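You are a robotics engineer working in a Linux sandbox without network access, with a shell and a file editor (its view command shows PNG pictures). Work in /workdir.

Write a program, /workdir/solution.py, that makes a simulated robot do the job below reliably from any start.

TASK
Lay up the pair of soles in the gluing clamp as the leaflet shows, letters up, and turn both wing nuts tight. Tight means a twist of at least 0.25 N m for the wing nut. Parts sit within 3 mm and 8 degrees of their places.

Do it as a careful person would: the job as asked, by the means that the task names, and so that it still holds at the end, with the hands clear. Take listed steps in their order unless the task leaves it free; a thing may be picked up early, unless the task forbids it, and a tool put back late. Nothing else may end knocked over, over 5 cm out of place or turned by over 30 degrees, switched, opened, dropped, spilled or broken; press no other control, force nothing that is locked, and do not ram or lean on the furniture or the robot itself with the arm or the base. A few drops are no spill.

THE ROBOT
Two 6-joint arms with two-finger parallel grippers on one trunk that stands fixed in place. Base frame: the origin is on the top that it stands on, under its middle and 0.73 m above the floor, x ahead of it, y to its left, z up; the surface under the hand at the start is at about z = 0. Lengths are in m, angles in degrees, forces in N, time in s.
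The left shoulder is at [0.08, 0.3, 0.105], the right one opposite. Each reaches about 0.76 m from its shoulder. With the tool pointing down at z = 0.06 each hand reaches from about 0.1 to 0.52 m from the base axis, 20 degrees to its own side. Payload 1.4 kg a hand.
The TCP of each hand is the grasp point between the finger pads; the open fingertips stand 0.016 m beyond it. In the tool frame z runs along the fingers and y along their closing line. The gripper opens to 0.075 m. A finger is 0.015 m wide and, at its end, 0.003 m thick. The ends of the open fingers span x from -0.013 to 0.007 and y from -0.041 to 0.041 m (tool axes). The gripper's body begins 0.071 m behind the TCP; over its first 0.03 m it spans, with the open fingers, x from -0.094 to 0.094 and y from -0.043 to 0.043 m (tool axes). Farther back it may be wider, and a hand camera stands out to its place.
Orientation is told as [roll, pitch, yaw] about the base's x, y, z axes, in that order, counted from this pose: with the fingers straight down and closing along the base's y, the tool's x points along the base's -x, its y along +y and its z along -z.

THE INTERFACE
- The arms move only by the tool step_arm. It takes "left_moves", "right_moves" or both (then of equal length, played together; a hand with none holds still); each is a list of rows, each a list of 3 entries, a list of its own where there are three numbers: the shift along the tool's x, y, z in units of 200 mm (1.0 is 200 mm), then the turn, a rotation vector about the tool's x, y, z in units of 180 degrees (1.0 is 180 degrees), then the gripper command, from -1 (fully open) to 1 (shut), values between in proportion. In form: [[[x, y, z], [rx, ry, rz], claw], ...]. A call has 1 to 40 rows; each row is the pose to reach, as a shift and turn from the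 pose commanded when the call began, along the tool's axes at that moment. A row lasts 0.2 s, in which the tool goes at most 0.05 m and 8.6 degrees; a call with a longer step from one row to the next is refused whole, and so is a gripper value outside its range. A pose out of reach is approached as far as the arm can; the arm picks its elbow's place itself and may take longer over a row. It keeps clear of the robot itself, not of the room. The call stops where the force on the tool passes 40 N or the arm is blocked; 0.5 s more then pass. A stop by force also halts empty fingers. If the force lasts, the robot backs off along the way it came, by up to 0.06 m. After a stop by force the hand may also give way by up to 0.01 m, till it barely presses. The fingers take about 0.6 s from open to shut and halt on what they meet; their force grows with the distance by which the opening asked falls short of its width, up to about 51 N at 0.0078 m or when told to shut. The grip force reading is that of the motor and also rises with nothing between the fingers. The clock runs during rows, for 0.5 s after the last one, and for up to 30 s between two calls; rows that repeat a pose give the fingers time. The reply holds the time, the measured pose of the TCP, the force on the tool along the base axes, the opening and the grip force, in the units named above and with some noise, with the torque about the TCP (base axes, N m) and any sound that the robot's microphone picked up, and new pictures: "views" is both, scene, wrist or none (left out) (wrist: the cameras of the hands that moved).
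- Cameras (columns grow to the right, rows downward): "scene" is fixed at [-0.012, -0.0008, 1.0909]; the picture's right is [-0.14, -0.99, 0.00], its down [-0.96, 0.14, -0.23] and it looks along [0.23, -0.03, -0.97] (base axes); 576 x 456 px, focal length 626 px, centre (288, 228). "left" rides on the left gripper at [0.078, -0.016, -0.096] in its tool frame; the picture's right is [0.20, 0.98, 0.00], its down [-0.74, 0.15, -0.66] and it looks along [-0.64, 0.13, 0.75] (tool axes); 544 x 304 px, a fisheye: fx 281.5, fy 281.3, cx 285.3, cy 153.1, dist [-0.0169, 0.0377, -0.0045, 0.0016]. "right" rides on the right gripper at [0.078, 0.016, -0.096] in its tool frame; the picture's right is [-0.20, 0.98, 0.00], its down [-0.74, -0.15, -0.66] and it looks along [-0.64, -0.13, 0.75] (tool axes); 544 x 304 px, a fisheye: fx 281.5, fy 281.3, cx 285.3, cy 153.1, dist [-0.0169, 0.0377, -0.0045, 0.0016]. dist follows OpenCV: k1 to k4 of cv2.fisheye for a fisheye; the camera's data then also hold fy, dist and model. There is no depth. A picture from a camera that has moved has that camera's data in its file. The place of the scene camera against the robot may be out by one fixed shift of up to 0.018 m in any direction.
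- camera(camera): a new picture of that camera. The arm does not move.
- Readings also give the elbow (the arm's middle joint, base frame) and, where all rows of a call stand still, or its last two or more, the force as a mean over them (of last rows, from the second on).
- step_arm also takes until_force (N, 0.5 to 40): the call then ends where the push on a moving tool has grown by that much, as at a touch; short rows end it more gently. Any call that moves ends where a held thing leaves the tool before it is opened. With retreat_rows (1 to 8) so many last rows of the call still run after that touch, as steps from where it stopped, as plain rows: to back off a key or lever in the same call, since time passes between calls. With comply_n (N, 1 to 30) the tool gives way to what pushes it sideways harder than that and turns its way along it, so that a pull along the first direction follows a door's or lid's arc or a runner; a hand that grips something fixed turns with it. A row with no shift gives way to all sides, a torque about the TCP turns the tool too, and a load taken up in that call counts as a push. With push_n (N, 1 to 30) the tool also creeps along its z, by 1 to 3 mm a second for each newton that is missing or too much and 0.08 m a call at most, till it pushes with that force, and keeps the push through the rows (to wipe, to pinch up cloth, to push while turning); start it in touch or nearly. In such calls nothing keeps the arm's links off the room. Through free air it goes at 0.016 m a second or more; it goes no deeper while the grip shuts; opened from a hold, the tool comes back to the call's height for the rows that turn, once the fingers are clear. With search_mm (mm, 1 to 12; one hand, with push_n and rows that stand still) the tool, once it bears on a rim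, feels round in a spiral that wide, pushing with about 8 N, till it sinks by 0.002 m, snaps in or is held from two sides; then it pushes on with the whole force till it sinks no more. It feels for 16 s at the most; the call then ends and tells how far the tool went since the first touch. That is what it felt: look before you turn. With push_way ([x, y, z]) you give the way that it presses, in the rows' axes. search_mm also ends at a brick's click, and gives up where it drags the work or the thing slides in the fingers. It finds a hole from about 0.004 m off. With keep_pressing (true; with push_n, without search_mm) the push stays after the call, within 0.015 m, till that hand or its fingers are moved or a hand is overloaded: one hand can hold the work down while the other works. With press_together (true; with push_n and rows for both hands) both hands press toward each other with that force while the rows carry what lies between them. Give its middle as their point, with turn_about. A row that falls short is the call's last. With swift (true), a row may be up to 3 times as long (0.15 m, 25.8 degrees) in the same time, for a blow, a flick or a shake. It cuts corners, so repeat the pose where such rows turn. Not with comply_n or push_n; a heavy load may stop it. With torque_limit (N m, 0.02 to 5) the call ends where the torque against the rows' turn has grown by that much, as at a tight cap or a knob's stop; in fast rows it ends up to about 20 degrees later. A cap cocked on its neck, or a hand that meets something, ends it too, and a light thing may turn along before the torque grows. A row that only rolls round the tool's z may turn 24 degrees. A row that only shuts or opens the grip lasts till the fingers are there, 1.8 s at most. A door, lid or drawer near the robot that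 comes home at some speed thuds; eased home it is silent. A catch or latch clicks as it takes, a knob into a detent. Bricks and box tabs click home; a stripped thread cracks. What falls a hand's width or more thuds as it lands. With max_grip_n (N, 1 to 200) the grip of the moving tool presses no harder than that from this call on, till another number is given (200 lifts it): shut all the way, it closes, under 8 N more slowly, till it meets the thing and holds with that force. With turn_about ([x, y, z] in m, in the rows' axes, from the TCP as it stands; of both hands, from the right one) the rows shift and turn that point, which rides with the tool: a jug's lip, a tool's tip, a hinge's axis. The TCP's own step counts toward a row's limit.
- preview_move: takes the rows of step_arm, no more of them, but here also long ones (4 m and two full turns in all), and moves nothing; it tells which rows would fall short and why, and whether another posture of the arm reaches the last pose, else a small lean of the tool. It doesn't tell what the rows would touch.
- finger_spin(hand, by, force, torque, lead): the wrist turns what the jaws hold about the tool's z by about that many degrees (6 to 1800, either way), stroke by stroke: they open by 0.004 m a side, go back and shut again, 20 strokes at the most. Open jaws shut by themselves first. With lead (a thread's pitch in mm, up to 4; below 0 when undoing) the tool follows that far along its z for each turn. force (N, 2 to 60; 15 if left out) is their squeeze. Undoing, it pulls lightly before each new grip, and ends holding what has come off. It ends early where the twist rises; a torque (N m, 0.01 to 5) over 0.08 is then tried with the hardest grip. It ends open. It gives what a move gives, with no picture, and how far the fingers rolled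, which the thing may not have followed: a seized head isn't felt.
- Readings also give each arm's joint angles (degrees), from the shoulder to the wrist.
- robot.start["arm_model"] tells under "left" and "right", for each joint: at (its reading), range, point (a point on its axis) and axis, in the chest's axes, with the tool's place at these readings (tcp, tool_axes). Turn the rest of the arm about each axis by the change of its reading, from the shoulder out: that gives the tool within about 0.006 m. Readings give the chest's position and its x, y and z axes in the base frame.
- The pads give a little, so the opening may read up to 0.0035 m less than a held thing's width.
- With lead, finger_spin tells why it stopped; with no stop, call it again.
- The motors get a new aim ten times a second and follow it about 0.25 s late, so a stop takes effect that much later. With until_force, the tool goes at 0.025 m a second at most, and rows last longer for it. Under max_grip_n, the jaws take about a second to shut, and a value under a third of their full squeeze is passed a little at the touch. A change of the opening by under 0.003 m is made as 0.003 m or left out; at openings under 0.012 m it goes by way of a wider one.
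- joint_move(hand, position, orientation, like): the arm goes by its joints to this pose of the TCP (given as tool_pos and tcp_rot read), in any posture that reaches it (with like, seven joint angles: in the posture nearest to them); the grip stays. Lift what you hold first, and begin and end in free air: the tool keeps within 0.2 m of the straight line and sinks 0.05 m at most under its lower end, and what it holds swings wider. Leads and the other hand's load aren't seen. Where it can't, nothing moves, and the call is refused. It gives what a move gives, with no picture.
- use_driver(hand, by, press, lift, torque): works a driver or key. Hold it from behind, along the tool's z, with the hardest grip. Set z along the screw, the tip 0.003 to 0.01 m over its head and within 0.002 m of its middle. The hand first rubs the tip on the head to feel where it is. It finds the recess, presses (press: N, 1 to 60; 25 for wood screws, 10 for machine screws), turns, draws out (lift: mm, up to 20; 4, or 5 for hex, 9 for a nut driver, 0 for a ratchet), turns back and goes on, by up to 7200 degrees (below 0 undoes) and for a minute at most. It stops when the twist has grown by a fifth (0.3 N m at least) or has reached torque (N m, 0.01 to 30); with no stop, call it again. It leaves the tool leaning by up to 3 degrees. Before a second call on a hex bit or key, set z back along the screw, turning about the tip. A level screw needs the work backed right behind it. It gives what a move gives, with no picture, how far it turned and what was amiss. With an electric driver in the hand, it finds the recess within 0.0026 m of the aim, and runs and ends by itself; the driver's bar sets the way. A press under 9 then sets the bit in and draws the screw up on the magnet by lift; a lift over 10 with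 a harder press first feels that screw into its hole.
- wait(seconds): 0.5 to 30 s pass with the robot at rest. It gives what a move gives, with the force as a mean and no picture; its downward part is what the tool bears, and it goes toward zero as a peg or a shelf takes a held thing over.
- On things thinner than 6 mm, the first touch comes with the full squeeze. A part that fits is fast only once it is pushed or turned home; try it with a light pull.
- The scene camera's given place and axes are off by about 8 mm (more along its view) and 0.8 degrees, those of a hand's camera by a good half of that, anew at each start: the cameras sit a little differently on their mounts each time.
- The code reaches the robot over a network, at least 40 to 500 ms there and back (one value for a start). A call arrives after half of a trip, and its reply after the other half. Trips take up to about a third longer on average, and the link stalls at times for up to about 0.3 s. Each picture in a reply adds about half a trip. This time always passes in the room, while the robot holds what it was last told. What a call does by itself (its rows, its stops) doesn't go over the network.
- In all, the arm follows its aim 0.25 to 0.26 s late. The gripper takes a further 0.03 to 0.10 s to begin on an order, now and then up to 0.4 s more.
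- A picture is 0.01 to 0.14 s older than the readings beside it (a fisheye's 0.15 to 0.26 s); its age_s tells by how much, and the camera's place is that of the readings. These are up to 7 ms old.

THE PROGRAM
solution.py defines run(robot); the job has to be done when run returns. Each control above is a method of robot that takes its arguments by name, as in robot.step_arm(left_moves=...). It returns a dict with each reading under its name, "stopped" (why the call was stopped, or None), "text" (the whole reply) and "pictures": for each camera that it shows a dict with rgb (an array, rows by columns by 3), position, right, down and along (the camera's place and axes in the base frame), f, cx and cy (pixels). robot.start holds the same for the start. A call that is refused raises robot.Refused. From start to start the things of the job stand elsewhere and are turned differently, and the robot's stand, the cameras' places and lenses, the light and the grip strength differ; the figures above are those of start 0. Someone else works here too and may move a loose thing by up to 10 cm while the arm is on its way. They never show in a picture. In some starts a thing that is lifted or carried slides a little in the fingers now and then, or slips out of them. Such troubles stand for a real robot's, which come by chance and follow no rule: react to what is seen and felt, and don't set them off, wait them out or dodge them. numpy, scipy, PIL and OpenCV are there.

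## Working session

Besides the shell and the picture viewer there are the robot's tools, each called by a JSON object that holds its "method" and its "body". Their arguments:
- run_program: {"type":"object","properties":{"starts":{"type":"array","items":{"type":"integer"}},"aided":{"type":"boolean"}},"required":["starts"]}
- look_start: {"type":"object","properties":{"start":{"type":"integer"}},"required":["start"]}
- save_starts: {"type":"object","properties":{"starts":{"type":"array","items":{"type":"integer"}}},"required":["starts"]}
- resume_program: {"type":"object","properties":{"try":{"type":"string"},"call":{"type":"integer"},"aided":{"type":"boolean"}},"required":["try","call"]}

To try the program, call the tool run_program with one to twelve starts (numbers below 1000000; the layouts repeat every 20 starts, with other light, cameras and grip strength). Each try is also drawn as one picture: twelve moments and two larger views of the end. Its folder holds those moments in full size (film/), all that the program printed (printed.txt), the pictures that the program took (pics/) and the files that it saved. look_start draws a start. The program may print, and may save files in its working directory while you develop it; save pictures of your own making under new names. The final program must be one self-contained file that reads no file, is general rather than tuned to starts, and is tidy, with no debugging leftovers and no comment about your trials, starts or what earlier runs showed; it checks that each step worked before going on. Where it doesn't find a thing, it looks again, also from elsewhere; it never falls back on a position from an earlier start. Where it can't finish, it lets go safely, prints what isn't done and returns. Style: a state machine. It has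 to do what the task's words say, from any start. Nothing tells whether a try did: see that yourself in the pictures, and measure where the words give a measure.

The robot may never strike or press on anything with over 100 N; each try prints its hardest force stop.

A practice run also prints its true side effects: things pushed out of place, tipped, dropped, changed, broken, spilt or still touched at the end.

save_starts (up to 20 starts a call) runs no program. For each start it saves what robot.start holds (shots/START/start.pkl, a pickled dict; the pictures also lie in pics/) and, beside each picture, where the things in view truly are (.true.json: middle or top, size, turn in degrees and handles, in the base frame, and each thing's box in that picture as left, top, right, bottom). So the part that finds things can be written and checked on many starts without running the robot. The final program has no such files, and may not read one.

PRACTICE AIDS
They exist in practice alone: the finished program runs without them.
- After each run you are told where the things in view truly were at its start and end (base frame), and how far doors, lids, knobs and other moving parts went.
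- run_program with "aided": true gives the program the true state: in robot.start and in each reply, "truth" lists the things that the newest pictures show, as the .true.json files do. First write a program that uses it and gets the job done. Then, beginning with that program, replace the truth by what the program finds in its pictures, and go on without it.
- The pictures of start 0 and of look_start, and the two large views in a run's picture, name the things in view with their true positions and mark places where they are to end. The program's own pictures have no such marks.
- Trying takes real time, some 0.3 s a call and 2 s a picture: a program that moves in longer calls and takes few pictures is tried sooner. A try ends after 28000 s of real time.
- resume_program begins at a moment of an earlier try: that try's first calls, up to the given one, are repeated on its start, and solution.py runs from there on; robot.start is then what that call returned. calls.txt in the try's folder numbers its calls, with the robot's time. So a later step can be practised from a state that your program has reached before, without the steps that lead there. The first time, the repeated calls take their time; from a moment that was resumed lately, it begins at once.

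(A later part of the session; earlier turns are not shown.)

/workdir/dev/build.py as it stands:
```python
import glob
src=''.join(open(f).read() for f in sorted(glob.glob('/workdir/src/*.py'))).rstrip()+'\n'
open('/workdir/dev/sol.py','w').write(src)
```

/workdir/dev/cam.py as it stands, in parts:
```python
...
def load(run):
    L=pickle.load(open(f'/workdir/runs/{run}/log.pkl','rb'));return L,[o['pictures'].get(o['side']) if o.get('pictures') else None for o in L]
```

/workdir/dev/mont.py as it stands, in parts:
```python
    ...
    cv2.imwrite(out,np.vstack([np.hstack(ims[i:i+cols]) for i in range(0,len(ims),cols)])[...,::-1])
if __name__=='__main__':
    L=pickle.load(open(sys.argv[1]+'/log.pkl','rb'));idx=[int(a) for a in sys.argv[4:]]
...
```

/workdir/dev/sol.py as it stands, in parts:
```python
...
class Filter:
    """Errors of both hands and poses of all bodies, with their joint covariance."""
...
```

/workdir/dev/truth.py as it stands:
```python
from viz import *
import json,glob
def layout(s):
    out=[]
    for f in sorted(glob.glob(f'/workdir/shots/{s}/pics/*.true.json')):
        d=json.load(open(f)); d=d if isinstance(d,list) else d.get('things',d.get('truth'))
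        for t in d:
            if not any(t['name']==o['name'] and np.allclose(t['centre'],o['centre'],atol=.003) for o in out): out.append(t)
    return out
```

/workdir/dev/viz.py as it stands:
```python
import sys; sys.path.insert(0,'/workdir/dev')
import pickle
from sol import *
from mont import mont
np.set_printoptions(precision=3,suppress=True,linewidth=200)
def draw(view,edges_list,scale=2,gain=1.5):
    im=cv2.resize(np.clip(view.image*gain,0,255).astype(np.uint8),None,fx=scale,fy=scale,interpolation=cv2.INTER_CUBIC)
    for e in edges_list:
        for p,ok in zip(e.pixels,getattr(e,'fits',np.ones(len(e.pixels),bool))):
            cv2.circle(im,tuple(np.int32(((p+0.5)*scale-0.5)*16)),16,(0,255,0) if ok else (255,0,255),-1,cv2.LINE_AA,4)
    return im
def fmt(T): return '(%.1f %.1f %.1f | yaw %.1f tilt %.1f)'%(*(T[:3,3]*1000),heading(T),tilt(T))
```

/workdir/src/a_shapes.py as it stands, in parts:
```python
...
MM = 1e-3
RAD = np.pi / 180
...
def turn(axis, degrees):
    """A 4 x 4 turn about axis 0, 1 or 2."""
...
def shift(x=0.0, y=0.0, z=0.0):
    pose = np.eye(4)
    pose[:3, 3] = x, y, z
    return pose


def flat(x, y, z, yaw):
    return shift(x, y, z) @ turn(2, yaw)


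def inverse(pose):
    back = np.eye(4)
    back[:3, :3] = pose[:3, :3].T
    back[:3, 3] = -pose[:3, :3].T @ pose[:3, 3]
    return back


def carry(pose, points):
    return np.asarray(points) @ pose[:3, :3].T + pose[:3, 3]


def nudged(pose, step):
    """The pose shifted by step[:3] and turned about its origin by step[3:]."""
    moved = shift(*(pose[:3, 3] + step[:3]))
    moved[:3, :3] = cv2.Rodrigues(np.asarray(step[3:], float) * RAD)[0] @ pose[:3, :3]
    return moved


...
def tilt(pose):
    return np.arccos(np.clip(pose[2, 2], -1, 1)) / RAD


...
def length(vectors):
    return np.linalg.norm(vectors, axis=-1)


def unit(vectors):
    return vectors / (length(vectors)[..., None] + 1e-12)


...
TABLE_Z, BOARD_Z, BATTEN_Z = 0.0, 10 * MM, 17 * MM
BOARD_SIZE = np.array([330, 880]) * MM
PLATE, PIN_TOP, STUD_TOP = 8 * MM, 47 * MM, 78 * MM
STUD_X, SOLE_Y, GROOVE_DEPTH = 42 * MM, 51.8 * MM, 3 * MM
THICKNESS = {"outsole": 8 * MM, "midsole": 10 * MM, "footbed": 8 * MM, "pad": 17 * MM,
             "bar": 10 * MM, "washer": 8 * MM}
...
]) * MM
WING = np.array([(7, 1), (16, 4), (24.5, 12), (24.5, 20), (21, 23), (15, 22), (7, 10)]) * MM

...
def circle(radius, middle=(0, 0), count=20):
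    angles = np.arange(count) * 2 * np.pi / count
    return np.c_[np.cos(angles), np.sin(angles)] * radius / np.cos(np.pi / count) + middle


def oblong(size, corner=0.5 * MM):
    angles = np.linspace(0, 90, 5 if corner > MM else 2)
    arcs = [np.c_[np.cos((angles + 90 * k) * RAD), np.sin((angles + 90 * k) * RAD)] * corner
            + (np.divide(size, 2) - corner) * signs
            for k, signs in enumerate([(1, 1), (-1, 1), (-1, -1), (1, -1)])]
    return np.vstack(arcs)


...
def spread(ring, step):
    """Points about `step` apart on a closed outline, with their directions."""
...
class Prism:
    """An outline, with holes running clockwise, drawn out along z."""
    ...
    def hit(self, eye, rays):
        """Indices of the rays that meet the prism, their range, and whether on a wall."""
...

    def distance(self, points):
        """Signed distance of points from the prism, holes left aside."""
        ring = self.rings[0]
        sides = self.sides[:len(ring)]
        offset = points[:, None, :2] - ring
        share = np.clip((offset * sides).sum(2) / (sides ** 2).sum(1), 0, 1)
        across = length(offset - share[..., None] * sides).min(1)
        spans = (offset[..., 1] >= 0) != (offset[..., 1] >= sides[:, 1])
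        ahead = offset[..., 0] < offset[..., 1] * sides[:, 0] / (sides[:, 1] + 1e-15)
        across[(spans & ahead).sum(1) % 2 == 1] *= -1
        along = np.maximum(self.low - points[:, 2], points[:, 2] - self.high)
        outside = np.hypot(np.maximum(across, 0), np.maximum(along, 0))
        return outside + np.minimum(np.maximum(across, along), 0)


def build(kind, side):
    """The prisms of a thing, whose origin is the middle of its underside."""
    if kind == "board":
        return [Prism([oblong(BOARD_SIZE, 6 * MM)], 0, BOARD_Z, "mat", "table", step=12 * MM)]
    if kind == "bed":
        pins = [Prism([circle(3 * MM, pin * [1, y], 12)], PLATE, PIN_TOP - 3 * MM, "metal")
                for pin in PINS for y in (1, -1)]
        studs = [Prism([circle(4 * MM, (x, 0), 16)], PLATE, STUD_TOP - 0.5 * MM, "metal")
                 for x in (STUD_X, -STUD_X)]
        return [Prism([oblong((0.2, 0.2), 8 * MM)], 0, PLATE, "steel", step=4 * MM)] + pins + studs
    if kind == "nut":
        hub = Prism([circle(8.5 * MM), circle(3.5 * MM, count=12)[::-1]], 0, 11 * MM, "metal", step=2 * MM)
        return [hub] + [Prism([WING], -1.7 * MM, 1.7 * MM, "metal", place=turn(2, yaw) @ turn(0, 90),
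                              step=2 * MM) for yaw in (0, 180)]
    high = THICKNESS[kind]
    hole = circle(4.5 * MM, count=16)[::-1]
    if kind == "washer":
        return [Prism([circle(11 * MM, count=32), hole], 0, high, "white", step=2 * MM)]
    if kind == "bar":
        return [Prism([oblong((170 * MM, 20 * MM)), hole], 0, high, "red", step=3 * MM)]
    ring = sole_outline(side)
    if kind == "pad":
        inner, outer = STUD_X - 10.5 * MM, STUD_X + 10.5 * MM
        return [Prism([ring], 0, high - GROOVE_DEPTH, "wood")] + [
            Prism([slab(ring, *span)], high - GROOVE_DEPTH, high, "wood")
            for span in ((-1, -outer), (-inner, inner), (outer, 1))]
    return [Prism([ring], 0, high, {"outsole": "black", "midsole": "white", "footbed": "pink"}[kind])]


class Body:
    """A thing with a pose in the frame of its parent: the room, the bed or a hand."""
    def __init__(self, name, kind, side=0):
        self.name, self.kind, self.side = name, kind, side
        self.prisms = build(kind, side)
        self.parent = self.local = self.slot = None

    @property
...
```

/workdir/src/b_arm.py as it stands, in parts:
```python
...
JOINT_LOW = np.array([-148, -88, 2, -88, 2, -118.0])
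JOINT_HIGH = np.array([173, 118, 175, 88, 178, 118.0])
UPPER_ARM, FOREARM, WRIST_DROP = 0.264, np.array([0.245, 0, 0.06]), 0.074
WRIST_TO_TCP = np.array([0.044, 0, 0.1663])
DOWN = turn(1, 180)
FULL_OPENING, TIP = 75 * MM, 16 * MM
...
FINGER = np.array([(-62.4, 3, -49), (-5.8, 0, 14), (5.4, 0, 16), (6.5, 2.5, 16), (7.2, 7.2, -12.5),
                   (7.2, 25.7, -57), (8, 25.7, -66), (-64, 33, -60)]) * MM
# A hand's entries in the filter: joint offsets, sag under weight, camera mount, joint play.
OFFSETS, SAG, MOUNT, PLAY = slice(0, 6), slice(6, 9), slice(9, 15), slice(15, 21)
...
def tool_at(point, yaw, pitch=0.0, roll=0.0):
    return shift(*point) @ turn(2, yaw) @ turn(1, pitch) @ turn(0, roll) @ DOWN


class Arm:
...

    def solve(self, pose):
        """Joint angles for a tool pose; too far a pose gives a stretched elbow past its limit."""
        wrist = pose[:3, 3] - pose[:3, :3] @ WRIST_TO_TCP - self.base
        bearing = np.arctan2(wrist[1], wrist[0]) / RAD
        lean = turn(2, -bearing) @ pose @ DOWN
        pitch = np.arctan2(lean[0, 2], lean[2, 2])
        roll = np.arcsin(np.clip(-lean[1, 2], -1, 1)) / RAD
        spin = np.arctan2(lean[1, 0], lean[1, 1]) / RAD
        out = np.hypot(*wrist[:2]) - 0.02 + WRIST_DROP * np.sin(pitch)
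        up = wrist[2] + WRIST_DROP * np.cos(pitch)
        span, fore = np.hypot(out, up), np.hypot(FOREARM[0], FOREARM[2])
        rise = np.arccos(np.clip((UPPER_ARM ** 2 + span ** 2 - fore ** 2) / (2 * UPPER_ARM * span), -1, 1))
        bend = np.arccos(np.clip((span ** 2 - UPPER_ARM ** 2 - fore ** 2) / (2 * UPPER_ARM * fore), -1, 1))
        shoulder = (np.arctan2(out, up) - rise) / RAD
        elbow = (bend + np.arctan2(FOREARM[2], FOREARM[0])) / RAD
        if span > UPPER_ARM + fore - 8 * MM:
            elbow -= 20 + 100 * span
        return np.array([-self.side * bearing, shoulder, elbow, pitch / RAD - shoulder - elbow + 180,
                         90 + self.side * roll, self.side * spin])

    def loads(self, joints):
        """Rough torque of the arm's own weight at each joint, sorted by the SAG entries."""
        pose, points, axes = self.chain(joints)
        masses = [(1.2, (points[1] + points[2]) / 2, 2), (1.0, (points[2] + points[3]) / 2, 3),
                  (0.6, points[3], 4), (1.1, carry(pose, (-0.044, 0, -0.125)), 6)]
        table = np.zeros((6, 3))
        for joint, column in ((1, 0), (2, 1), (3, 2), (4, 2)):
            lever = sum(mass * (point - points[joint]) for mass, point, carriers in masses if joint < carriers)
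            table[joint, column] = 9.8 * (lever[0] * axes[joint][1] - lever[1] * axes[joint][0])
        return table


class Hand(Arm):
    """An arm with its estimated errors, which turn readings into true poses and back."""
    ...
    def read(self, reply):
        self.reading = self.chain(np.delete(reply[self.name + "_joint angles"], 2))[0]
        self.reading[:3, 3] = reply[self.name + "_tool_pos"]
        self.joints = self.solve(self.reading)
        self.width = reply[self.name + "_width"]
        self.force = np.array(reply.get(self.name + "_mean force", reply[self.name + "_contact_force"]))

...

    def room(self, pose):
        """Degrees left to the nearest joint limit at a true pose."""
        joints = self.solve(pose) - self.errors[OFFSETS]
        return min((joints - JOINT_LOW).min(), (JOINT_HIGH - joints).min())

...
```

View /workdir/tmp/a.png

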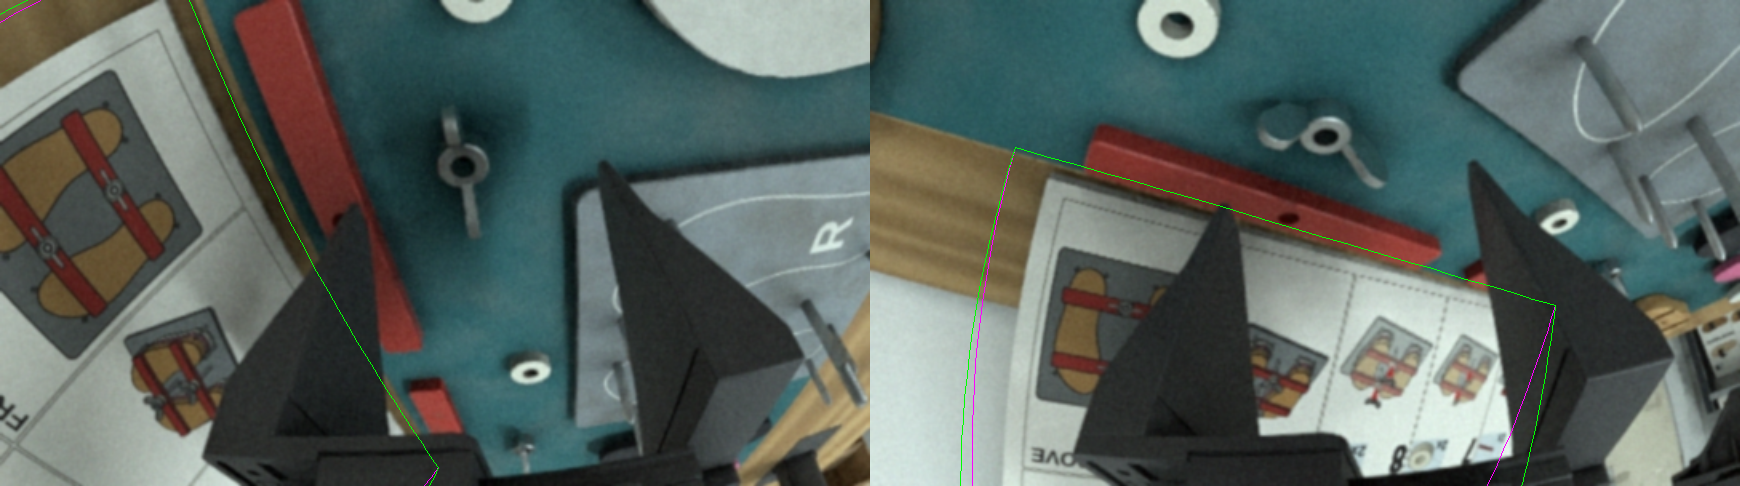

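```bash
cd /workdir && git init -q 2>/dev/null; printf 'runs\nshots\ntmp\nstart0\npics\n__pycache__\n' > .gitignore; git mv -f src/d_rig.py src/f_rig.py 2>/dev/null || mv src/d_rig.py src/f_rig.py
python3 - <<'E'
import re
s=open('src/b_arm.py').read()
a=s.index('    def solve(self, pose):'); b=s.index('    def loads(self')
s=s[:a]+'''    def posture(self, poses):
        """The wrist's place, and the tool's pitch, roll and spin against the arm's plane."""
        wrist = poses[..., :3, 3] - poses[..., :3, :3] @ WRIST_TO_TCP - self.base
        out = unit(wrist[..., :2])[..., None]
        axes = poses[..., :3, :3] * np.diag(DOWN)[:3]
        ahead = out[..., 0, :] * axes[..., 0, :] + out[..., 1, :] * axes[..., 1, :]
        aside = out[..., 0, :] * axes[..., 1, :] - out[..., 1, :] * axes[..., 0, :]
        angles = [np.arctan2(ahead[..., 2], axes[..., 2, 2]), np.arcsin(np.clip(-aside[..., 2], -1, 1)),
                  np.arctan2(aside[..., 0], aside[..., 1])]
        return np.concatenate([wrist, np.stack(angles, axis=-1) / RAD], axis=-1)

    def posed(self, posture):
        """The tool's pose in a posture."""
        bearing = np.arctan2(posture[1], posture[0]) / RAD
        return (flat(*(self.base + posture[:3]), bearing) @ turn(1, posture[3]) @ turn(0, posture[4])
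                @ turn(2, posture[5]) @ DOWN @ shift(*WRIST_TO_TCP))

    def solve(self, poses):
        """Joint angles for tool poses; too far a pose gives a stretched elbow past its limit."""
        x, y, z, pitch, roll, spin = np.moveaxis(self.posture(poses), -1, 0)
        out = np.hypot(x, y) - 0.02 + WRIST_DROP * np.sin(pitch * RAD)
        up = z + WRIST_DROP * np.cos(pitch * RAD)
        span, fore = np.hypot(out, up), length(FOREARM)
        rise = np.arccos(np.clip((UPPER_ARM ** 2 + span ** 2 - fore ** 2) / (2 * UPPER_ARM * span), -1, 1))
        bend = np.arccos(np.clip((span ** 2 - UPPER_ARM ** 2 - fore ** 2) / (2 * UPPER_ARM * fore), -1, 1))
        shoulder = (np.arctan2(out, up) - rise) / RAD
        elbow = (bend + np.arctan2(FOREARM[2], FOREARM[0])) / RAD
        wrist = pitch - shoulder - elbow + 180
        elbow = np.where(span > UPPER_ARM + fore - 8 * MM, -100 * span, elbow)
        return np.stack([-self.side * np.arctan2(y, x) / RAD, shoulder, elbow, wrist,
                         90 + self.side * roll, self.side * spin], axis=-1)

'''+s[b:]
s=s.replace('''    def room(self, pose):
        """Degrees left to the nearest joint limit at a true pose."""
        joints = self.solve(pose) - self.errors[OFFSETS]
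        return min((joints - JOINT_LOW).min(), (JOINT_HIGH - joints).min())''','''    def room(self, poses):
        """Degrees left to the nearest joint limit at true poses."""
        joints = self.solve(poses) - self.errors[OFFSETS]
        return np.minimum(joints - JOINT_LOW, JOINT_HIGH - joints).min(-1)''')
open('src/b_arm.py','w').write(s)
s=open('src/a_shapes.py').read()
s=s.replace('''def carry(pose, points):
    return np.asarray(points) @ pose[:3, :3].T + pose[:3, 3]''','''def carry(pose, points):
    return np.asarray(points) @ pose[:3, :3].T + pose[:3, 3]


def carry_all(poses, points):
    """The same points in each of many frames."""
    return points @ poses[:, :3, :3].transpose(0, 2, 1) + poses[:, None, :3, 3]''')
s=s.replace('''WING = np.array([(7, 1), (16, 4), (24.5, 12), (24.5, 20), (21, 23), (15, 22), (7, 10)]) * MM''','''WING = np.array([(7, 1), (16, 4), (24, 12), (24.5, 19), (21, 23), (15, 22.5), (7, 10)]) * MM
HUB_RADIUS, HUB_TOP, LEAD_IN = 8.5 * MM, 11 * MM, 5.2 * MM
BATTEN_X = np.array([-102, -2]) * MM
BATTEN_Y = np.array([-369, -271, -176, 174, 272, 373]) * MM''')
s=s.replace('''        return [Prism([oblong(BOARD_SIZE, 6 * MM)], 0, BOARD_Z, "mat", "table", step=12 * MM)]''','''        return [Prism([oblong(BOARD_SIZE, 6 * MM)], 0, BOARD_Z, "mat", "table", step=12 * MM)] + [
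            Prism([oblong((8 * MM, 56 * MM)) + (x, y)], BOARD_Z, BATTEN_Z, "table")
            for x in BATTEN_X for y in BATTEN_Y]''')
s=s.replace('''hub = Prism([circle(8.5 * MM), circle(3.5 * MM, count=12)[::-1]], 0, 11 * MM, "metal", step=2 * MM)''','''hub = Prism([circle(HUB_RADIUS), circle(4 * MM, count=12)[::-1]], 0, HUB_TOP, "metal", step=2 * MM)''')
a=s.index('    def distance(self'); b=s.index('def build(')
s=s[:a]+'''    def samples(self, step):
        """Points on both faces, about `step` apart."""
        rim = spread(self.rings[0], step)[0] if len(self.rings[0]) < 20 else self.rings[0]
        rim = np.vstack([rim, (rim + rim.mean(0)) / 2])
        return np.vstack([np.c_[rim, np.full(len(rim), z)] for z in (self.low, self.high)])


'''+s[b:]
s=s.replace('''        self.parent = self.local = self.slot = None
''','''        self.points = np.vstack([carry(prism.place, prism.samples(6 * MM)) for prism in self.prisms])
        self.parent = self.local = self.slot = None
''')
open('src/a_shapes.py','w').write(s)
E
cat > src/e_plan.py <<'E'
# ---------------------------------------------------------------- planning

def furniture(board):
    """The leaflet's easel behind the board, the camera's pole and the feet of the arms."""
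    easel = np.array([(0, 0), (0.2, 0), (0.2, 0.275)]) + (BOARD_SIZE[0] / 2 + 5 * MM, 0)
    solids = [(Prism([easel], -0.24, 0.24, "paper", step=1), board.pose @ turn(0, 90))]
    for middle, radius, high in (((0, 0), 0.055, 0.08), ((0, 0), 0.025, 1.0),
                                 ((0.06, 0.3), 0.05, 0.15), ((0.06, -0.3), 0.05, 0.15)):
        solids.append((Prism([circle(radius, middle)], 0, high, "paper"), np.eye(4)))
    return solids


class Relief:
    """How high things stand at each place of the table."""

    CELL, CORNER, CELLS = 2 * MM, np.array([-0.1, -0.8]), np.array([450, 800])

    def __init__(self, solids):
        heights, far = np.zeros(self.CELLS, np.float32), 50.0
        for prism, pose in solids:
            corners = carry(pose, list(itertools.product(*prism.box.T)))
            low, high = self.cells(corners.min(0)), self.cells(corners.max(0)) + 1
            cells = np.mgrid[low[0]:high[0], low[1]:high[1]].reshape(2, -1).T
            eye = np.r_[corners.mean(0)[:2], far]
            rays = np.c_[cells * self.CELL + self.CORNER, np.zeros(len(cells))] - eye
            near, reach, _ = prism.hit(carry(inverse(pose), eye), rays @ pose[:3, :3])
            met = tuple(cells[near].T)
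            heights[met] = np.maximum(heights[met], far * (1 - reach))
        self.maps = {0: heights}

    def cells(self, points):
        return np.clip(((points[..., :2] - self.CORNER) / self.CELL + 0.5).astype(int), 0, self.CELLS - 1)

    def under(self, points, margin=0.0):
        """The greatest height within a margin round each point."""
        radius = int(round(margin / self.CELL))
        if radius not in self.maps:
            disc = cv2.getStructuringElement(cv2.MORPH_ELLIPSE, (2 * radius + 1,) * 2)
            self.maps[radius] = cv2.dilate(self.maps[0], disc)
        cells = self.cells(points)
        return self.maps[radius][cells[..., 0], cells[..., 1]]

    def gap(self, poses, points, margin):
        """For each pose, how far the points that it carries stay above everything."""
        points = carry_all(poses, points)
        return (points[..., 2] - self.under(points, margin)).min(1)


def gripper_points(opening, step):
    """Points on the fingers, the gripper's body, its camera and the wrist, in the tool frame."""
    finger = np.vstack([np.linspace(a, b, int(length(b - a) / step) + 2) for piece in FINGER_PIECES
                        for a, b in itertools.combinations(piece, 2)])
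    first = np.unique(np.round(finger / step * 1.5), axis=0, return_index=True)[1]
    finger = np.vstack([FINGER, finger[first]]) + [0, opening / 2, 0]
    body = np.mgrid[-0.094:0.094:13j, -0.043:0.043:7j, -0.071:-0.071:1j].reshape(3, -1).T
    upper = np.vstack([np.mgrid[-0.094:0.108:4j, -0.045:0.045:2j, -0.09:-0.13:2j].reshape(3, -1).T,
                       np.mgrid[-0.09:0:2j, -0.045:0.045:2j, -0.18:-0.23:2j].reshape(3, -1).T])
    return np.vstack([finger, finger * [1, -1, 1], body, upper])


class Grasp:
    """The tool's pose in a part's frame, the width that it meets and how awkward it is."""

    def __init__(self, pose, width, cost, final=True):
        self.pose, self.width, self.cost, self.final = pose, width, cost, final
        self.opening = width + 12 * MM


def pinch(x, y, height, yaw, pitch):
    """The tool from above, with the lowest corner of its fingertips at a height."""
    return tool_at((x, y, height + 6 * MM * abs(np.sin(pitch * RAD))), yaw, pitch) @ shift(z=-TIP)


def grasps(part):
    flips, pitches = (0, 180), (0, -10, 10, -20, 20, -30, 30)
    if part.kind == "washer":
        return [Grasp(pinch(0, 0, 2 * MM, yaw, pitch), 22 * MM, abs(pitch) / 8)
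                for yaw in range(0, 360, 30) for pitch in pitches]
    if part.kind == "bar":
        return [Grasp(pinch(x, 0, 2 * MM, yaw, pitch), 20 * MM, abs(pitch) / 8 + abs(x) * 100, final=x == 0)
                for x in (0, -35 * MM, 35 * MM) for yaw in flips for pitch in pitches]
    if part.kind == "nut":
        hub = [Grasp(pinch(0, 0, 2.5 * MM, yaw, pitch), 2 * HUB_RADIUS, abs(pitch) / 8, final=pitch == 0)
               for yaw in flips for pitch in pitches]
        tips = [Grasp(shift(z=16 * MM) @ turn(0, angle) @ tool_at((0, 0, TIP - 4.5 * MM), 90 + yaw),
                      49 * MM, 2, final=False) for angle in (-90, -72, -55, 55, 72, 90) for yaw in flips]
        return hub + tips
    height = 3 * MM if part.kind == "pad" else 2 * MM
    return [Grasp(pinch(x * MM, y * MM * part.side, height, yaw + slant * part.side, pitch), 47 * MM,
                  abs(pitch) / 8 + abs(x + 24) / 12 + yaw / 180)
            for x, y, slant in ((-30, 4.1, 6), (-24, 4.7, 5.5), (-18, 5.2, 4))
            for yaw in flips for pitch in pitches]


class Leg:
    """One carry: which hand takes the part how, where it lets go, and how the part then rests."""

    def __init__(self, hand, grasp, target, rest=None):
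        self.hand, self.grasp, self.target = hand, grasp, target
        self.final = rest is None
        self.rest = target if self.final else rest


class Planner:
    """Finds the fewest and easiest carries that bring a part to one of its goal poses."""

    LEG, SPARE, LIFT = 12.0, 2.5, 20 * MM

    def __init__(self, hands, estimate, board, part):
        self.filter, self.board, self.part = estimate, board, part
        self.relief = Relief(estimate.solids([part]))
        self.options = [(hand, grasp) for hand in hands for grasp in grasps(part)]

    def costs(self, poses, moves, margins, step, options=None):
        """For each option and pose of the part: the cost of holding it there and through the moves."""
        table, shapes = np.full((len(self.options), len(poses)), np.inf), {}
        for row, (hand, grasp) in enumerate(self.options):
            if options is not None and not options[row]:
                continue
            if grasp.opening not in shapes:
                shapes[grasp.opening] = gripper_points(grasp.opening, step)
            tools = poses @ grasp.pose
            room = np.min([hand.room(tools)] + [hand.room(move @ tools) for move in moves], axis=0)
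            able = np.flatnonzero(room > self.SPARE)
            cost = grasp.cost / 2 + 0.4 * np.maximum(9 - room[able], 0)
            for margin, price in margins:
                cost += np.where(self.relief.gap(tools[able], shapes[grasp.opening], margin) < 0.5 * MM, price, 0)
            table[row, able] = cost
        return table

    def spots(self):
        """Free, firm places on the board: poses to let go in, poses of rest, and which rest each gives."""
        board = self.board.pose
        rests = [(np.eye(4), [np.eye(4)])]
        if self.part.kind == "nut":
            lying = shift(z=HUB_RADIUS) @ turn(0, 90) @ shift(z=-HUB_TOP)
            tipped = [shift(y=y) @ turn(0, -np.sign(y) * 15) @ shift(y=-y) for y in (-HUB_RADIUS, HUB_RADIUS)]
            rests = [(np.eye(4), [np.eye(4)] + tipped), (lying, [lying]), (lying @ turn(2, 180), [lying @ turn(2, 180)])]
        grid = [BOARD_SIZE[axis] * np.linspace(-0.44, 0.44, count) for axis, count in enumerate((13, 31))]
        places = list(itertools.product(*grid)) + [(BATTEN_X.mean(), y) for y in BATTEN_Y]
        turns = np.array([turn(2, yaw) for yaw in range(0, 360, 30)])
        frames = (np.array([board @ shift(*place) for place in places])[:, None] @ turns).reshape(-1, 4, 4)
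        ground, things = Relief(self.board.solids()), Relief(self.filter.solids([self.part, self.board]))
        targets, settled, owners = [], [], []
        for rest, releases in rests:
            sole = carry(rest, self.part.points)
            points = carry_all(frames, sole)
            top = ground.under(points, 8 * MM).max(1)
            borne = ground.under(points) > top[:, None] - MM
            bridged = np.all([borne[:, (x * sole[:, 0] > 30 * MM) & (y * sole[:, 1] > 4 * MM)].any(1)
                              for x in (1, -1) for y in (1, -1)], axis=0)
            level = ground.under(points * [1, 1, 0] + 0.4 * (points - frames[:, None, :3, 3])).min(1) > top - MM
            firm = (level & borne.all(1) | bridged & (top > BOARD_Z + 3 * MM)) & (top > BOARD_Z / 2)
            for index in np.flatnonzero(firm & (things.under(points, 14 * MM).max(1) == 0)):
                frame = shift(z=top[index] - frames[index, 2, 3]) @ frames[index]
                targets += [frame @ release for release in releases]
                owners += [len(settled)] * len(releases)
                settled.append(frame @ rest)
        return np.array(targets), np.array(settled), np.array(owners)

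    def plan(self, pose, goals, entry, holder=None):
        """The legs from a pose to a goal, or None; `entry` lists the moves needed at the goal.

        With a holder, a pair of hand and grasp, the part is already in that hand.
        """
        tight, lift = [(0, np.inf), (2 * MM, 8), (4 * MM, 1.5), (8 * MM, 1)], [shift(z=self.LIFT)]
        if holder is None:
            first = self.costs(pose[None], lift, tight, 4 * MM)[:, 0]
        else:
            first = np.r_[0, np.full(len(self.options), np.inf)]
            self.options.insert(0, holder)
        last = self.costs(goals, entry, tight, 4 * MM, [grasp.final for _, grasp in self.options])
        total = first + last.min(1)
        row = total.argmin()
        direct = [Leg(*self.options[row], goals[last[row].argmin()])]
        if total[row] < self.LEG:
            return direct
        targets, rests, owners = self.spots()
        loose = [(10 * MM, np.inf)]
        put, take = self.costs(targets, lift, loose, 14 * MM), self.costs(rests, lift, loose, 14 * MM)
        detour = 6 * (length(targets[:, :3, 3] - pose[:3, 3]) + length(targets[:, :3, 3] - goals[0, :3, 3]))
        best, least, trail, reached = direct, total[row], [], first
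        for _ in range(3):
            arrive = reached[:, None] + put + detour + self.LEG
            carriers, onward = arrive.argmin(0), arrive.min(0) + take[:, owners]
            trail.append((carriers, onward.argmin(1)))
            reached = onward.min(1)
            total = reached + last.min(1)
            row = total.argmin()
            if total[row] < least:
                best, least = [Leg(*self.options[row], goals[last[row].argmin()])], total[row]
                for carriers, spots in trail[::-1]:
                    spot = spots[row]
                    row = carriers[spot]
                    best.insert(0, Leg(*self.options[row], targets[spot], rests[owners[spot]]))
        self.cost = least
        return best if np.isfinite(least) else None


def within_reach(hand, pose, points, relief, margin, floor):
    """The pose, leant outward as far as the reach needs and raised to keep its gap above things."""
    bearing = unit(hand.posture(pose)[:2])
    leans = np.array([nudged(pose, np.r_[0, 0, 0, lean * bearing[1], -lean * bearing[0], 0])
                      for lean in np.arange(0, 50, 2.0)])
    lowest = carry_all(leans, points)[..., 2].min(1)
    leans[:, 2, 3] += np.maximum(np.maximum(8 * MM - relief.gap(leans, points, margin), floor - lowest), 0)
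    able = np.flatnonzero(hand.room(leans) > 1.5)
    return leans[able[0]] if len(able) else None


def route(hand, start, end, points, relief, floor=0.0):
    """Poses that lead up from the start, across above everything and down to the end, or None."""
    first, last = hand.posture(start), hand.posture(end)
    count = int(max(length((last - first)[:2]) / 0.02, np.abs(last - first)[3:].max() / 7)) + 2
    across = np.array([hand.posed(posture) for posture in np.linspace(first, last, count)])
    for margin in (24 * MM, 12 * MM, 6 * MM):
        lowest = carry_all(across, points)[..., 2].min(1)
        rise = np.maximum(12 * MM - relief.gap(across, points, margin), floor - lowest)
        height = (across[:, 2, 3] + np.maximum(rise, 0)).max()
        up, down = ([shift(z=z - pose[2, 3]) @ pose for z in np.arange(pose[2, 3] + 0.015, height, 0.015)]
                    for pose in (start, end))
        level = [shift(z=height - pose[2, 3]) @ pose for pose in across]
        poses = [pose if hand.room(pose) > 1.5 else within_reach(hand, pose, points, relief, margin, 0)
                 for pose in up + level + down[::-1]]
        if all(pose is not None for pose in poses):
            return poses + [end]
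    return None


E
python3 - <<'E'
s=open('src/b_arm.py').read()
s=s.replace('''# A hand's entries in the filter''','''FINGER_PIECES = (FINGER[:5], FINGER[[0, 4, 5, 6, 7]])
# A hand's entries in the filter''')
open('src/b_arm.py','w').write(s)
E
cat > src/g_job.py <<'E'
# ---------------------------------------------------------------- the job

class Seat:
    """A place in the clamp, in the bed's frame, and the part that has been put there."""

    def __init__(self, name, kind, side, pose, clear):
        self.name, self.kind, self.side, self.pose = name, kind, side, pose
        self.rise = clear - pose[2, 3]
        self.part = None

    def goals(self, bed):
        """The poses in which a part fits here."""
        step = {"bar": 180, "washer": 30, "nut": 10}.get(self.kind, 360)
        return np.array([bed.pose @ self.pose @ turn(2, yaw) for yaw in range(0, 360, step)])

    def entry(self, bed):
        """The moves that a hand needs room for when it holds a part at the seat."""
        axis = bed.pose @ self.pose
        turns = (-60, -120, -180) if self.kind == "nut" else ()
        return [shift(z=self.rise)] + [axis @ turn(2, yaw) @ inverse(axis) for yaw in turns]


def seats():
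    """The leaflet's steps in their order."""
    steps, level = [], PLATE
    for kind in ("outsole", "midsole", "footbed", "pad"):
        steps += [Seat(f"{name} {kind}", kind, side, shift(0, side * SOLE_Y, level), PIN_TOP + 4 * MM)
                  for name, side in (("left", 1), ("right", -1))]
        level += THICKNESS[kind]
    level -= GROOVE_DEPTH
    for kind, height in (("bar", level), ("washer", level + THICKNESS["bar"]), ("nut", STUD_TOP - LEAD_IN)):
        steps += [Seat(f"{name} {kind}", kind, 0, flat(x, 0, height, 90), STUD_TOP + 4 * MM)
                  for name, x in (("toe", STUD_X), ("heel", -STUD_X))]
    return steps


E
cat >> dev/truth.py <<'E'
KIND={'outsole':'outsole','midsole':'midsole','footbed':'footbed','pad':'pad','bar':'bar','washer':'washer','nut':'nut','clamp bed':'bed','board':'board'}
def kind_of(t):
    k=[v for n,v in KIND.items() if t['name'].endswith(n)]
    if not k: return None,0
    return k[0],(1 if 'left' in t['name'] else -1 if 'right' in t['name'] else 0)
def pose_of(t):
    k,side=kind_of(t);c=t['centre'];z=t['foot_top_z'][0]
    if k=='bed': return flat(c[0],c[1],.01,t['yaw']+90)
    if k=='board': return flat(c[0],c[1],0,t['yaw']+90)
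    if k=='nut' and t['tilt']>45: return flat(*c[:2],.0185,t['yaw'])@turn(0,90)@shift(z=-.0115)
    return flat(c[0],c[1],z,t['yaw'])
def bodies_of(T):
    out=[]
    for t in T:
        k,side=kind_of(t)
        if k: out.append((Body(k,k,side),pose_of(t)))
    if not any(b.kind=='board' for b,_ in out):
        c=[t for t in T if t['name']=='black left outsole'][0]['centre'];out.append((Body('board','board'),flat(c[0]+.052,c[1]-.174,0,0)))
    return out
E
cat > dev/tplan.py <<'E'
from truth import *
import time
start=pickle.load(open('/workdir/shots/0/start.pkl','rb'))
def test(s,verbose=False):
    H=[Hand(1,start),Hand(-1,start)];B=bodies_of(layout(s));F=Filter(H,[b for b,_ in B])
    for b,p in B:F.put(b,None,p,[1e-3]*6)
    g=lambda k:[b for b,_ in B if b.kind==k]
    bed,board=g('bed')[0],g('board')[0];F.furniture=furniture(board);used=[];out=[];t0=time.time()
    for seat in seats():
        part=[b for b in g(seat.kind) if b.side==seat.side and b not in used][0];used.append(part)
        P=Planner(H,F,board,part);goals=seat.goals(bed);P.cost=0;legs=P.plan(part.pose,goals,seat.entry(bed))
        if legs is None: out.append(seat.kind[:3]+':NONE');part.local=goals[0];continue
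        txt='';pose=part.pose
        for l in legs:
            pts=np.vstack([gripper_points(l.grasp.width,.008),carry(inverse(l.grasp.pose),part.points)])
            r=route(l.hand,shift(z=.02)@pose@l.grasp.pose,shift(z=seat.rise if l.final else .02)@l.target@l.grasp.pose,pts,P.relief)
            txt+=l.hand.name[0].upper()+'%d'%round(tilt(l.target@l.grasp.pose@DOWN))+('!' if r is None else '')
            if verbose: print(seat.name,l.hand.name,fmt(pose@l.grasp.pose@DOWN),'->',fmt(l.target@l.grasp.pose@DOWN),'grasp',fmt(l.grasp.pose@DOWN),r and '%.0f %.0f'%(max(p[2,3] for p in r)*1000,max(tilt(p@DOWN) for p in r)))
            pose=l.rest
        out.append(seat.kind[:3]+':'+txt);part.local=pose
    print(s,' '.join(out),'%.0fs'%(time.time()-t0),flush=True)
if __name__=='__main__':
    if len(sys.argv)>1: test(int(sys.argv[1]),True)
    else:
        for s in range(20): test(s)
E
python3 dev/build.py && cd dev && python3 tplan.py 3 && python3 tplan.py
```

```text
left outsole left (217.3 113.9 35.0 | yaw 2.5 tilt 0.0) -> (219.0 -9.5 36.0 | yaw 5.5 tilt 0.0) grasp (-24.0 4.7 18.0 | yaw 5.5 tilt 0.0) 117 0
right outsole right (217.3 -440.9 35.0 | yaw -2.5 tilt 0.0) -> (219.0 -122.5 36.0 | yaw -5.5 tilt 0.0) grasp (-24.0 -4.7 18.0 | yaw -5.5 tilt 0.0) 117 0
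left midsole right (222.8 -237.4 35.0 | yaw 6.0 tilt 0.0) -> (225.0 -9.0 44.0 | yaw 4.0 tilt 0.0) grasp (-18.0 5.2 18.0 | yaw 4.0 tilt 0.0) 117 0
right midsole left (230.8 301.6 35.9 | yaw -6.0 tilt 30.0) -> (230.4 120.5 35.9 | yaw 176.0 tilt 30.0) grasp (-10.0 -5.8 18.9 | yaw -4.0 tilt 30.0) 64 30
right midsole right (244.4 119.4 35.0 | yaw 174.5 tilt 0.0) -> (219.0 -122.5 44.0 | yaw -5.5 tilt 0.0) grasp (-24.0 -4.7 18.0 | yaw -5.5 tilt 0.0) 117 2
left footbed left (217.2 211.5 35.0 | yaw 3.5 tilt 0.0) -> (219.0 -9.5 54.0 | yaw 5.5 tilt 0.0) grasp (-24.0 4.7 18.0 | yaw 5.5 tilt 0.0) 117 0
right footbed right (220.0 -342.7 35.8 | yaw -3.5 tilt 10.0) -> (221.8 -122.8 54.8 | yaw -5.5 tilt 10.0) grasp (-21.2 -5.0 18.8 | yaw -5.5 tilt 10.0) 118 10
left pad left (432.3 268.8 29.0 | yaw -31.5 tilt 0.0) -> (219.0 -9.5 63.0 | yaw -174.5 tilt 0.0) grasp (-24.0 4.7 19.0 | yaw -174.5 tilt 0.0) 118 0
right pad right (393.7 -379.4 29.0 | yaw -50.5 tilt 0.0) -> (219.0 -122.5 63.0 | yaw -5.5 tilt 0.0) grasp (-24.0 -4.7 19.0 | yaw -5.5 tilt 0.0) 118 0
toe bar left (430.0 41.8 28.8 | yaw -90.0 tilt 10.0) -> (285.0 -63.2 76.8 | yaw -90.0 tilt 10.0) grasp (-2.8 0.0 18.8 | yaw 0.0 tilt 10.0) 118 11
heel bar right (430.0 -171.0 28.0 | yaw -90.0 tilt 0.0) -> (201.0 -66.0 76.0 | yaw 90.0 tilt 0.0) grasp (-0.0 0.0 18.0 | yaw 0.0 tilt 0.0) 117 0
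toe washer right (381.0 -31.0 28.0 | yaw -60.0 tilt 0.0) -> (285.0 -66.0 86.0 | yaw 120.0 tilt 0.0) grasp (-0.0 -0.0 18.0 | yaw 30.0 tilt 0.0) 117 0
heel washer right (381.0 -101.0 28.0 | yaw -60.0 tilt 0.0) -> (201.0 -66.0 86.0 | yaw 120.0 tilt 0.0) grasp (-0.0 -0.0 18.0 | yaw 30.0 tilt 0.0) 117 0
toe nut left (356.2 143.5 30.0 | yaw -20.0 tilt 0.0) -> (343.9 144.8 30.0 | yaw 60.0 tilt 0.0) grasp (0.0 11.5 16.0 | yaw 135.0 tilt 90.0) 50 0
toe nut left (347.2 150.5 27.9 | yaw 60.0 tilt 35.0) -> (317.2 66.0 36.5 | yaw -90.0 tilt 40.0) grasp (0.0 9.4 22.6 | yaw -90.0 tilt 55.0) 58 40
toe nut right (317.2 63.1 28.5 | yaw 0.0 tilt 0.0) -> (285.0 -66.0 101.3 | yaw 110.0 tilt 0.0) grasp (-0.0 0.0 18.5 | yaw 0.0 tilt 0.0) 118 6
heel nut right (369.1 -154.2 30.0 | yaw 23.0 tilt 0.0) -> (341.4 -200.1 30.0 | yaw -90.0 tilt 0.0) grasp (0.0 11.5 16.0 | yaw 135.0 tilt 90.0) 86 0
heel nut right (341.4 -206.7 27.9 | yaw 90.0 tilt 35.0) -> (317.2 -198.0 36.5 | yaw -90.0 tilt 40.0) grasp (0.0 9.4 22.6 | yaw 90.0 tilt 55.0) 87 40
heel nut right (317.2 -195.1 28.5 | yaw -0.0 tilt 0.0) -> (201.0 -66.0 101.3 | yaw 130.0 tilt 0.0) grasp (0.0 -0.0 18.5 | yaw 180.0 tilt 0.0) 118 0
3 out:L0 out:R0 mid:R0 mid:L30R0 foo:L0 foo:R10 pad:L0 pad:R0 bar:L10 bar:R0 was:R0 was:R0 nut:L0L40R0 nut:R0R40R0 8s
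0 out:L0 out:R0 mid:R0 mid:L0 foo:L0 foo:R10 pad:L0 pad:R0 bar:L10 bar:R0 was:L0 was:R0 nut:L40R0 nut:R0R40R0 9s
1 out:L0 out:R0 mid:R0 mid:L30 foo:L0 foo:R0 pad:L0 pad:R0 bar:R20 bar:R0 was:R0 was:L10 nut:R10R0 nut:NONE 7s
2 out:L0 out:R0 mid:R0 mid:L30 foo:L0 foo:R0 pad:L0 pad:R10R0 bar:R20 bar:R0 was:R0 was:R0 nut:L0L40R0 nut:R0 5s
3 out:L0 out:R0 mid:R0 mid:L30R0 foo:L0 foo:R10 pad:L0 pad:R0 bar:L10 bar:R0 was:R0 was:R0 nut:L0L40R0 nut:R0R40R0 8s
4 out:L0 out:R0 mid:R0 mid:L30 foo:L0 foo:R0 pad:L0 pad:R10R0 bar:R20 bar:R0 was:R0 was:R0 nut:R10R0 nut:R0 5s
5 out:L0 out:R0 mid:R0 mid:L30 foo:L0 foo:R0 pad:L0 pad:R10R0 bar:R20 bar:R0 was:R0 was:L10 nut:R10R0 nut:R0R40R0 8s
6 out:L0 out:R0 mid:R0 mid:L30R0 foo:L0 foo:R10 pad:L0 pad:R0 bar:L10 bar:R0 was:L10 was:R0 nut:L0R0 nut:R0R40R0 8s
7 out:L0 out:R0 mid:R0 mid:L30 foo:L0 foo:R0 pad:L0 pad:R10R0 bar:R20 bar:R0 was:R0 was:R0 nut:L40R0 nut:R0 5s
8 out:L0 out:R0 mid:R0 mid:L30 foo:L0 foo:R0 pad:L0 pad:R0 bar:R20 bar:R0 was:R0 was:R0 nut:R10R0 nut:R40R0 7s
9 out:R0 out:R0 mid:R0 mid:L0L20 foo:R20 foo:R0 pad:L10 pad:R10R0 bar:R20 bar:R0 was:R0 was:R0 nut:R10R0 nut:R0 6s
10 out:L0 out:R0 mid:R0 mid:L30 foo:L0 foo:R0 pad:L0 pad:R0 bar:R20 bar:R0 was:R0 was:R0 nut:L40R0 nut:R0R40R0 7s
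11 out:L0 out:R0 mid:R0 mid:L30 foo:L0 foo:R0 pad:L0 pad:R0 bar:R20 bar:R0 was:R10 was:R0 nut:R10R0 nut:R0R40R0 8s
12 out:R0 out:R0 mid:R0 mid:NONE foo:R10 foo:R0 pad:L0 pad:R0 bar:R10 bar:R0 was:R0 was:R0 nut:R0R40R0 nut:R0 5s
13 out:L0 out:R0 mid:R0 mid:L10 foo:L0 foo:R0 pad:L0 pad:R10R0 bar:L20 bar:R0 was:R0 was:R0 nut:L0R0 nut:R0 5s
14 out:L0 out:R0 mid:R0 mid:L0 foo:L0 foo:R0 pad:L0 pad:R0 bar:L10 bar:R0 was:L0 was:L0 nut:L0L40R0 nut:R0 4s
15 out:L10 out:R0R0 mid:R20 mid:L0 foo:L10 foo:R0R10 pad:L10R0 pad:R10 bar:R20 bar:R0 was:R0 was:R0 nut:L40R0 nut:R40R0 8s
16 out:L0 out:R0 mid:R0 mid:L30 foo:L0 foo:R0 pad:L0 pad:R0 bar:R20 bar:R0 was:R0 was:L10 nut:NONE nut:R0R40R0 6s
17 out:L0 out:R0 mid:R0 mid:L30R0 foo:L0 foo:R10 pad:L0 pad:R0 bar:L10 bar:R0 was:R0 was:R0 nut:L0R0 nut:R0 4s
18 out:L0 out:R0 mid:R0 mid:L30 foo:L0 foo:R0 pad:L0 pad:R0 bar:R20 bar:R0 was:R0 was:R0 nut:NONE nut:R0R40R0 6s
19 out:L0 out:R0 mid:R0 mid:L20 foo:L0 foo:R0 pad:L0 pad:R0 bar:R20 bar:R0 was:R0 was:R0 nut:L40R0 nut:R0R40R0 7s
```

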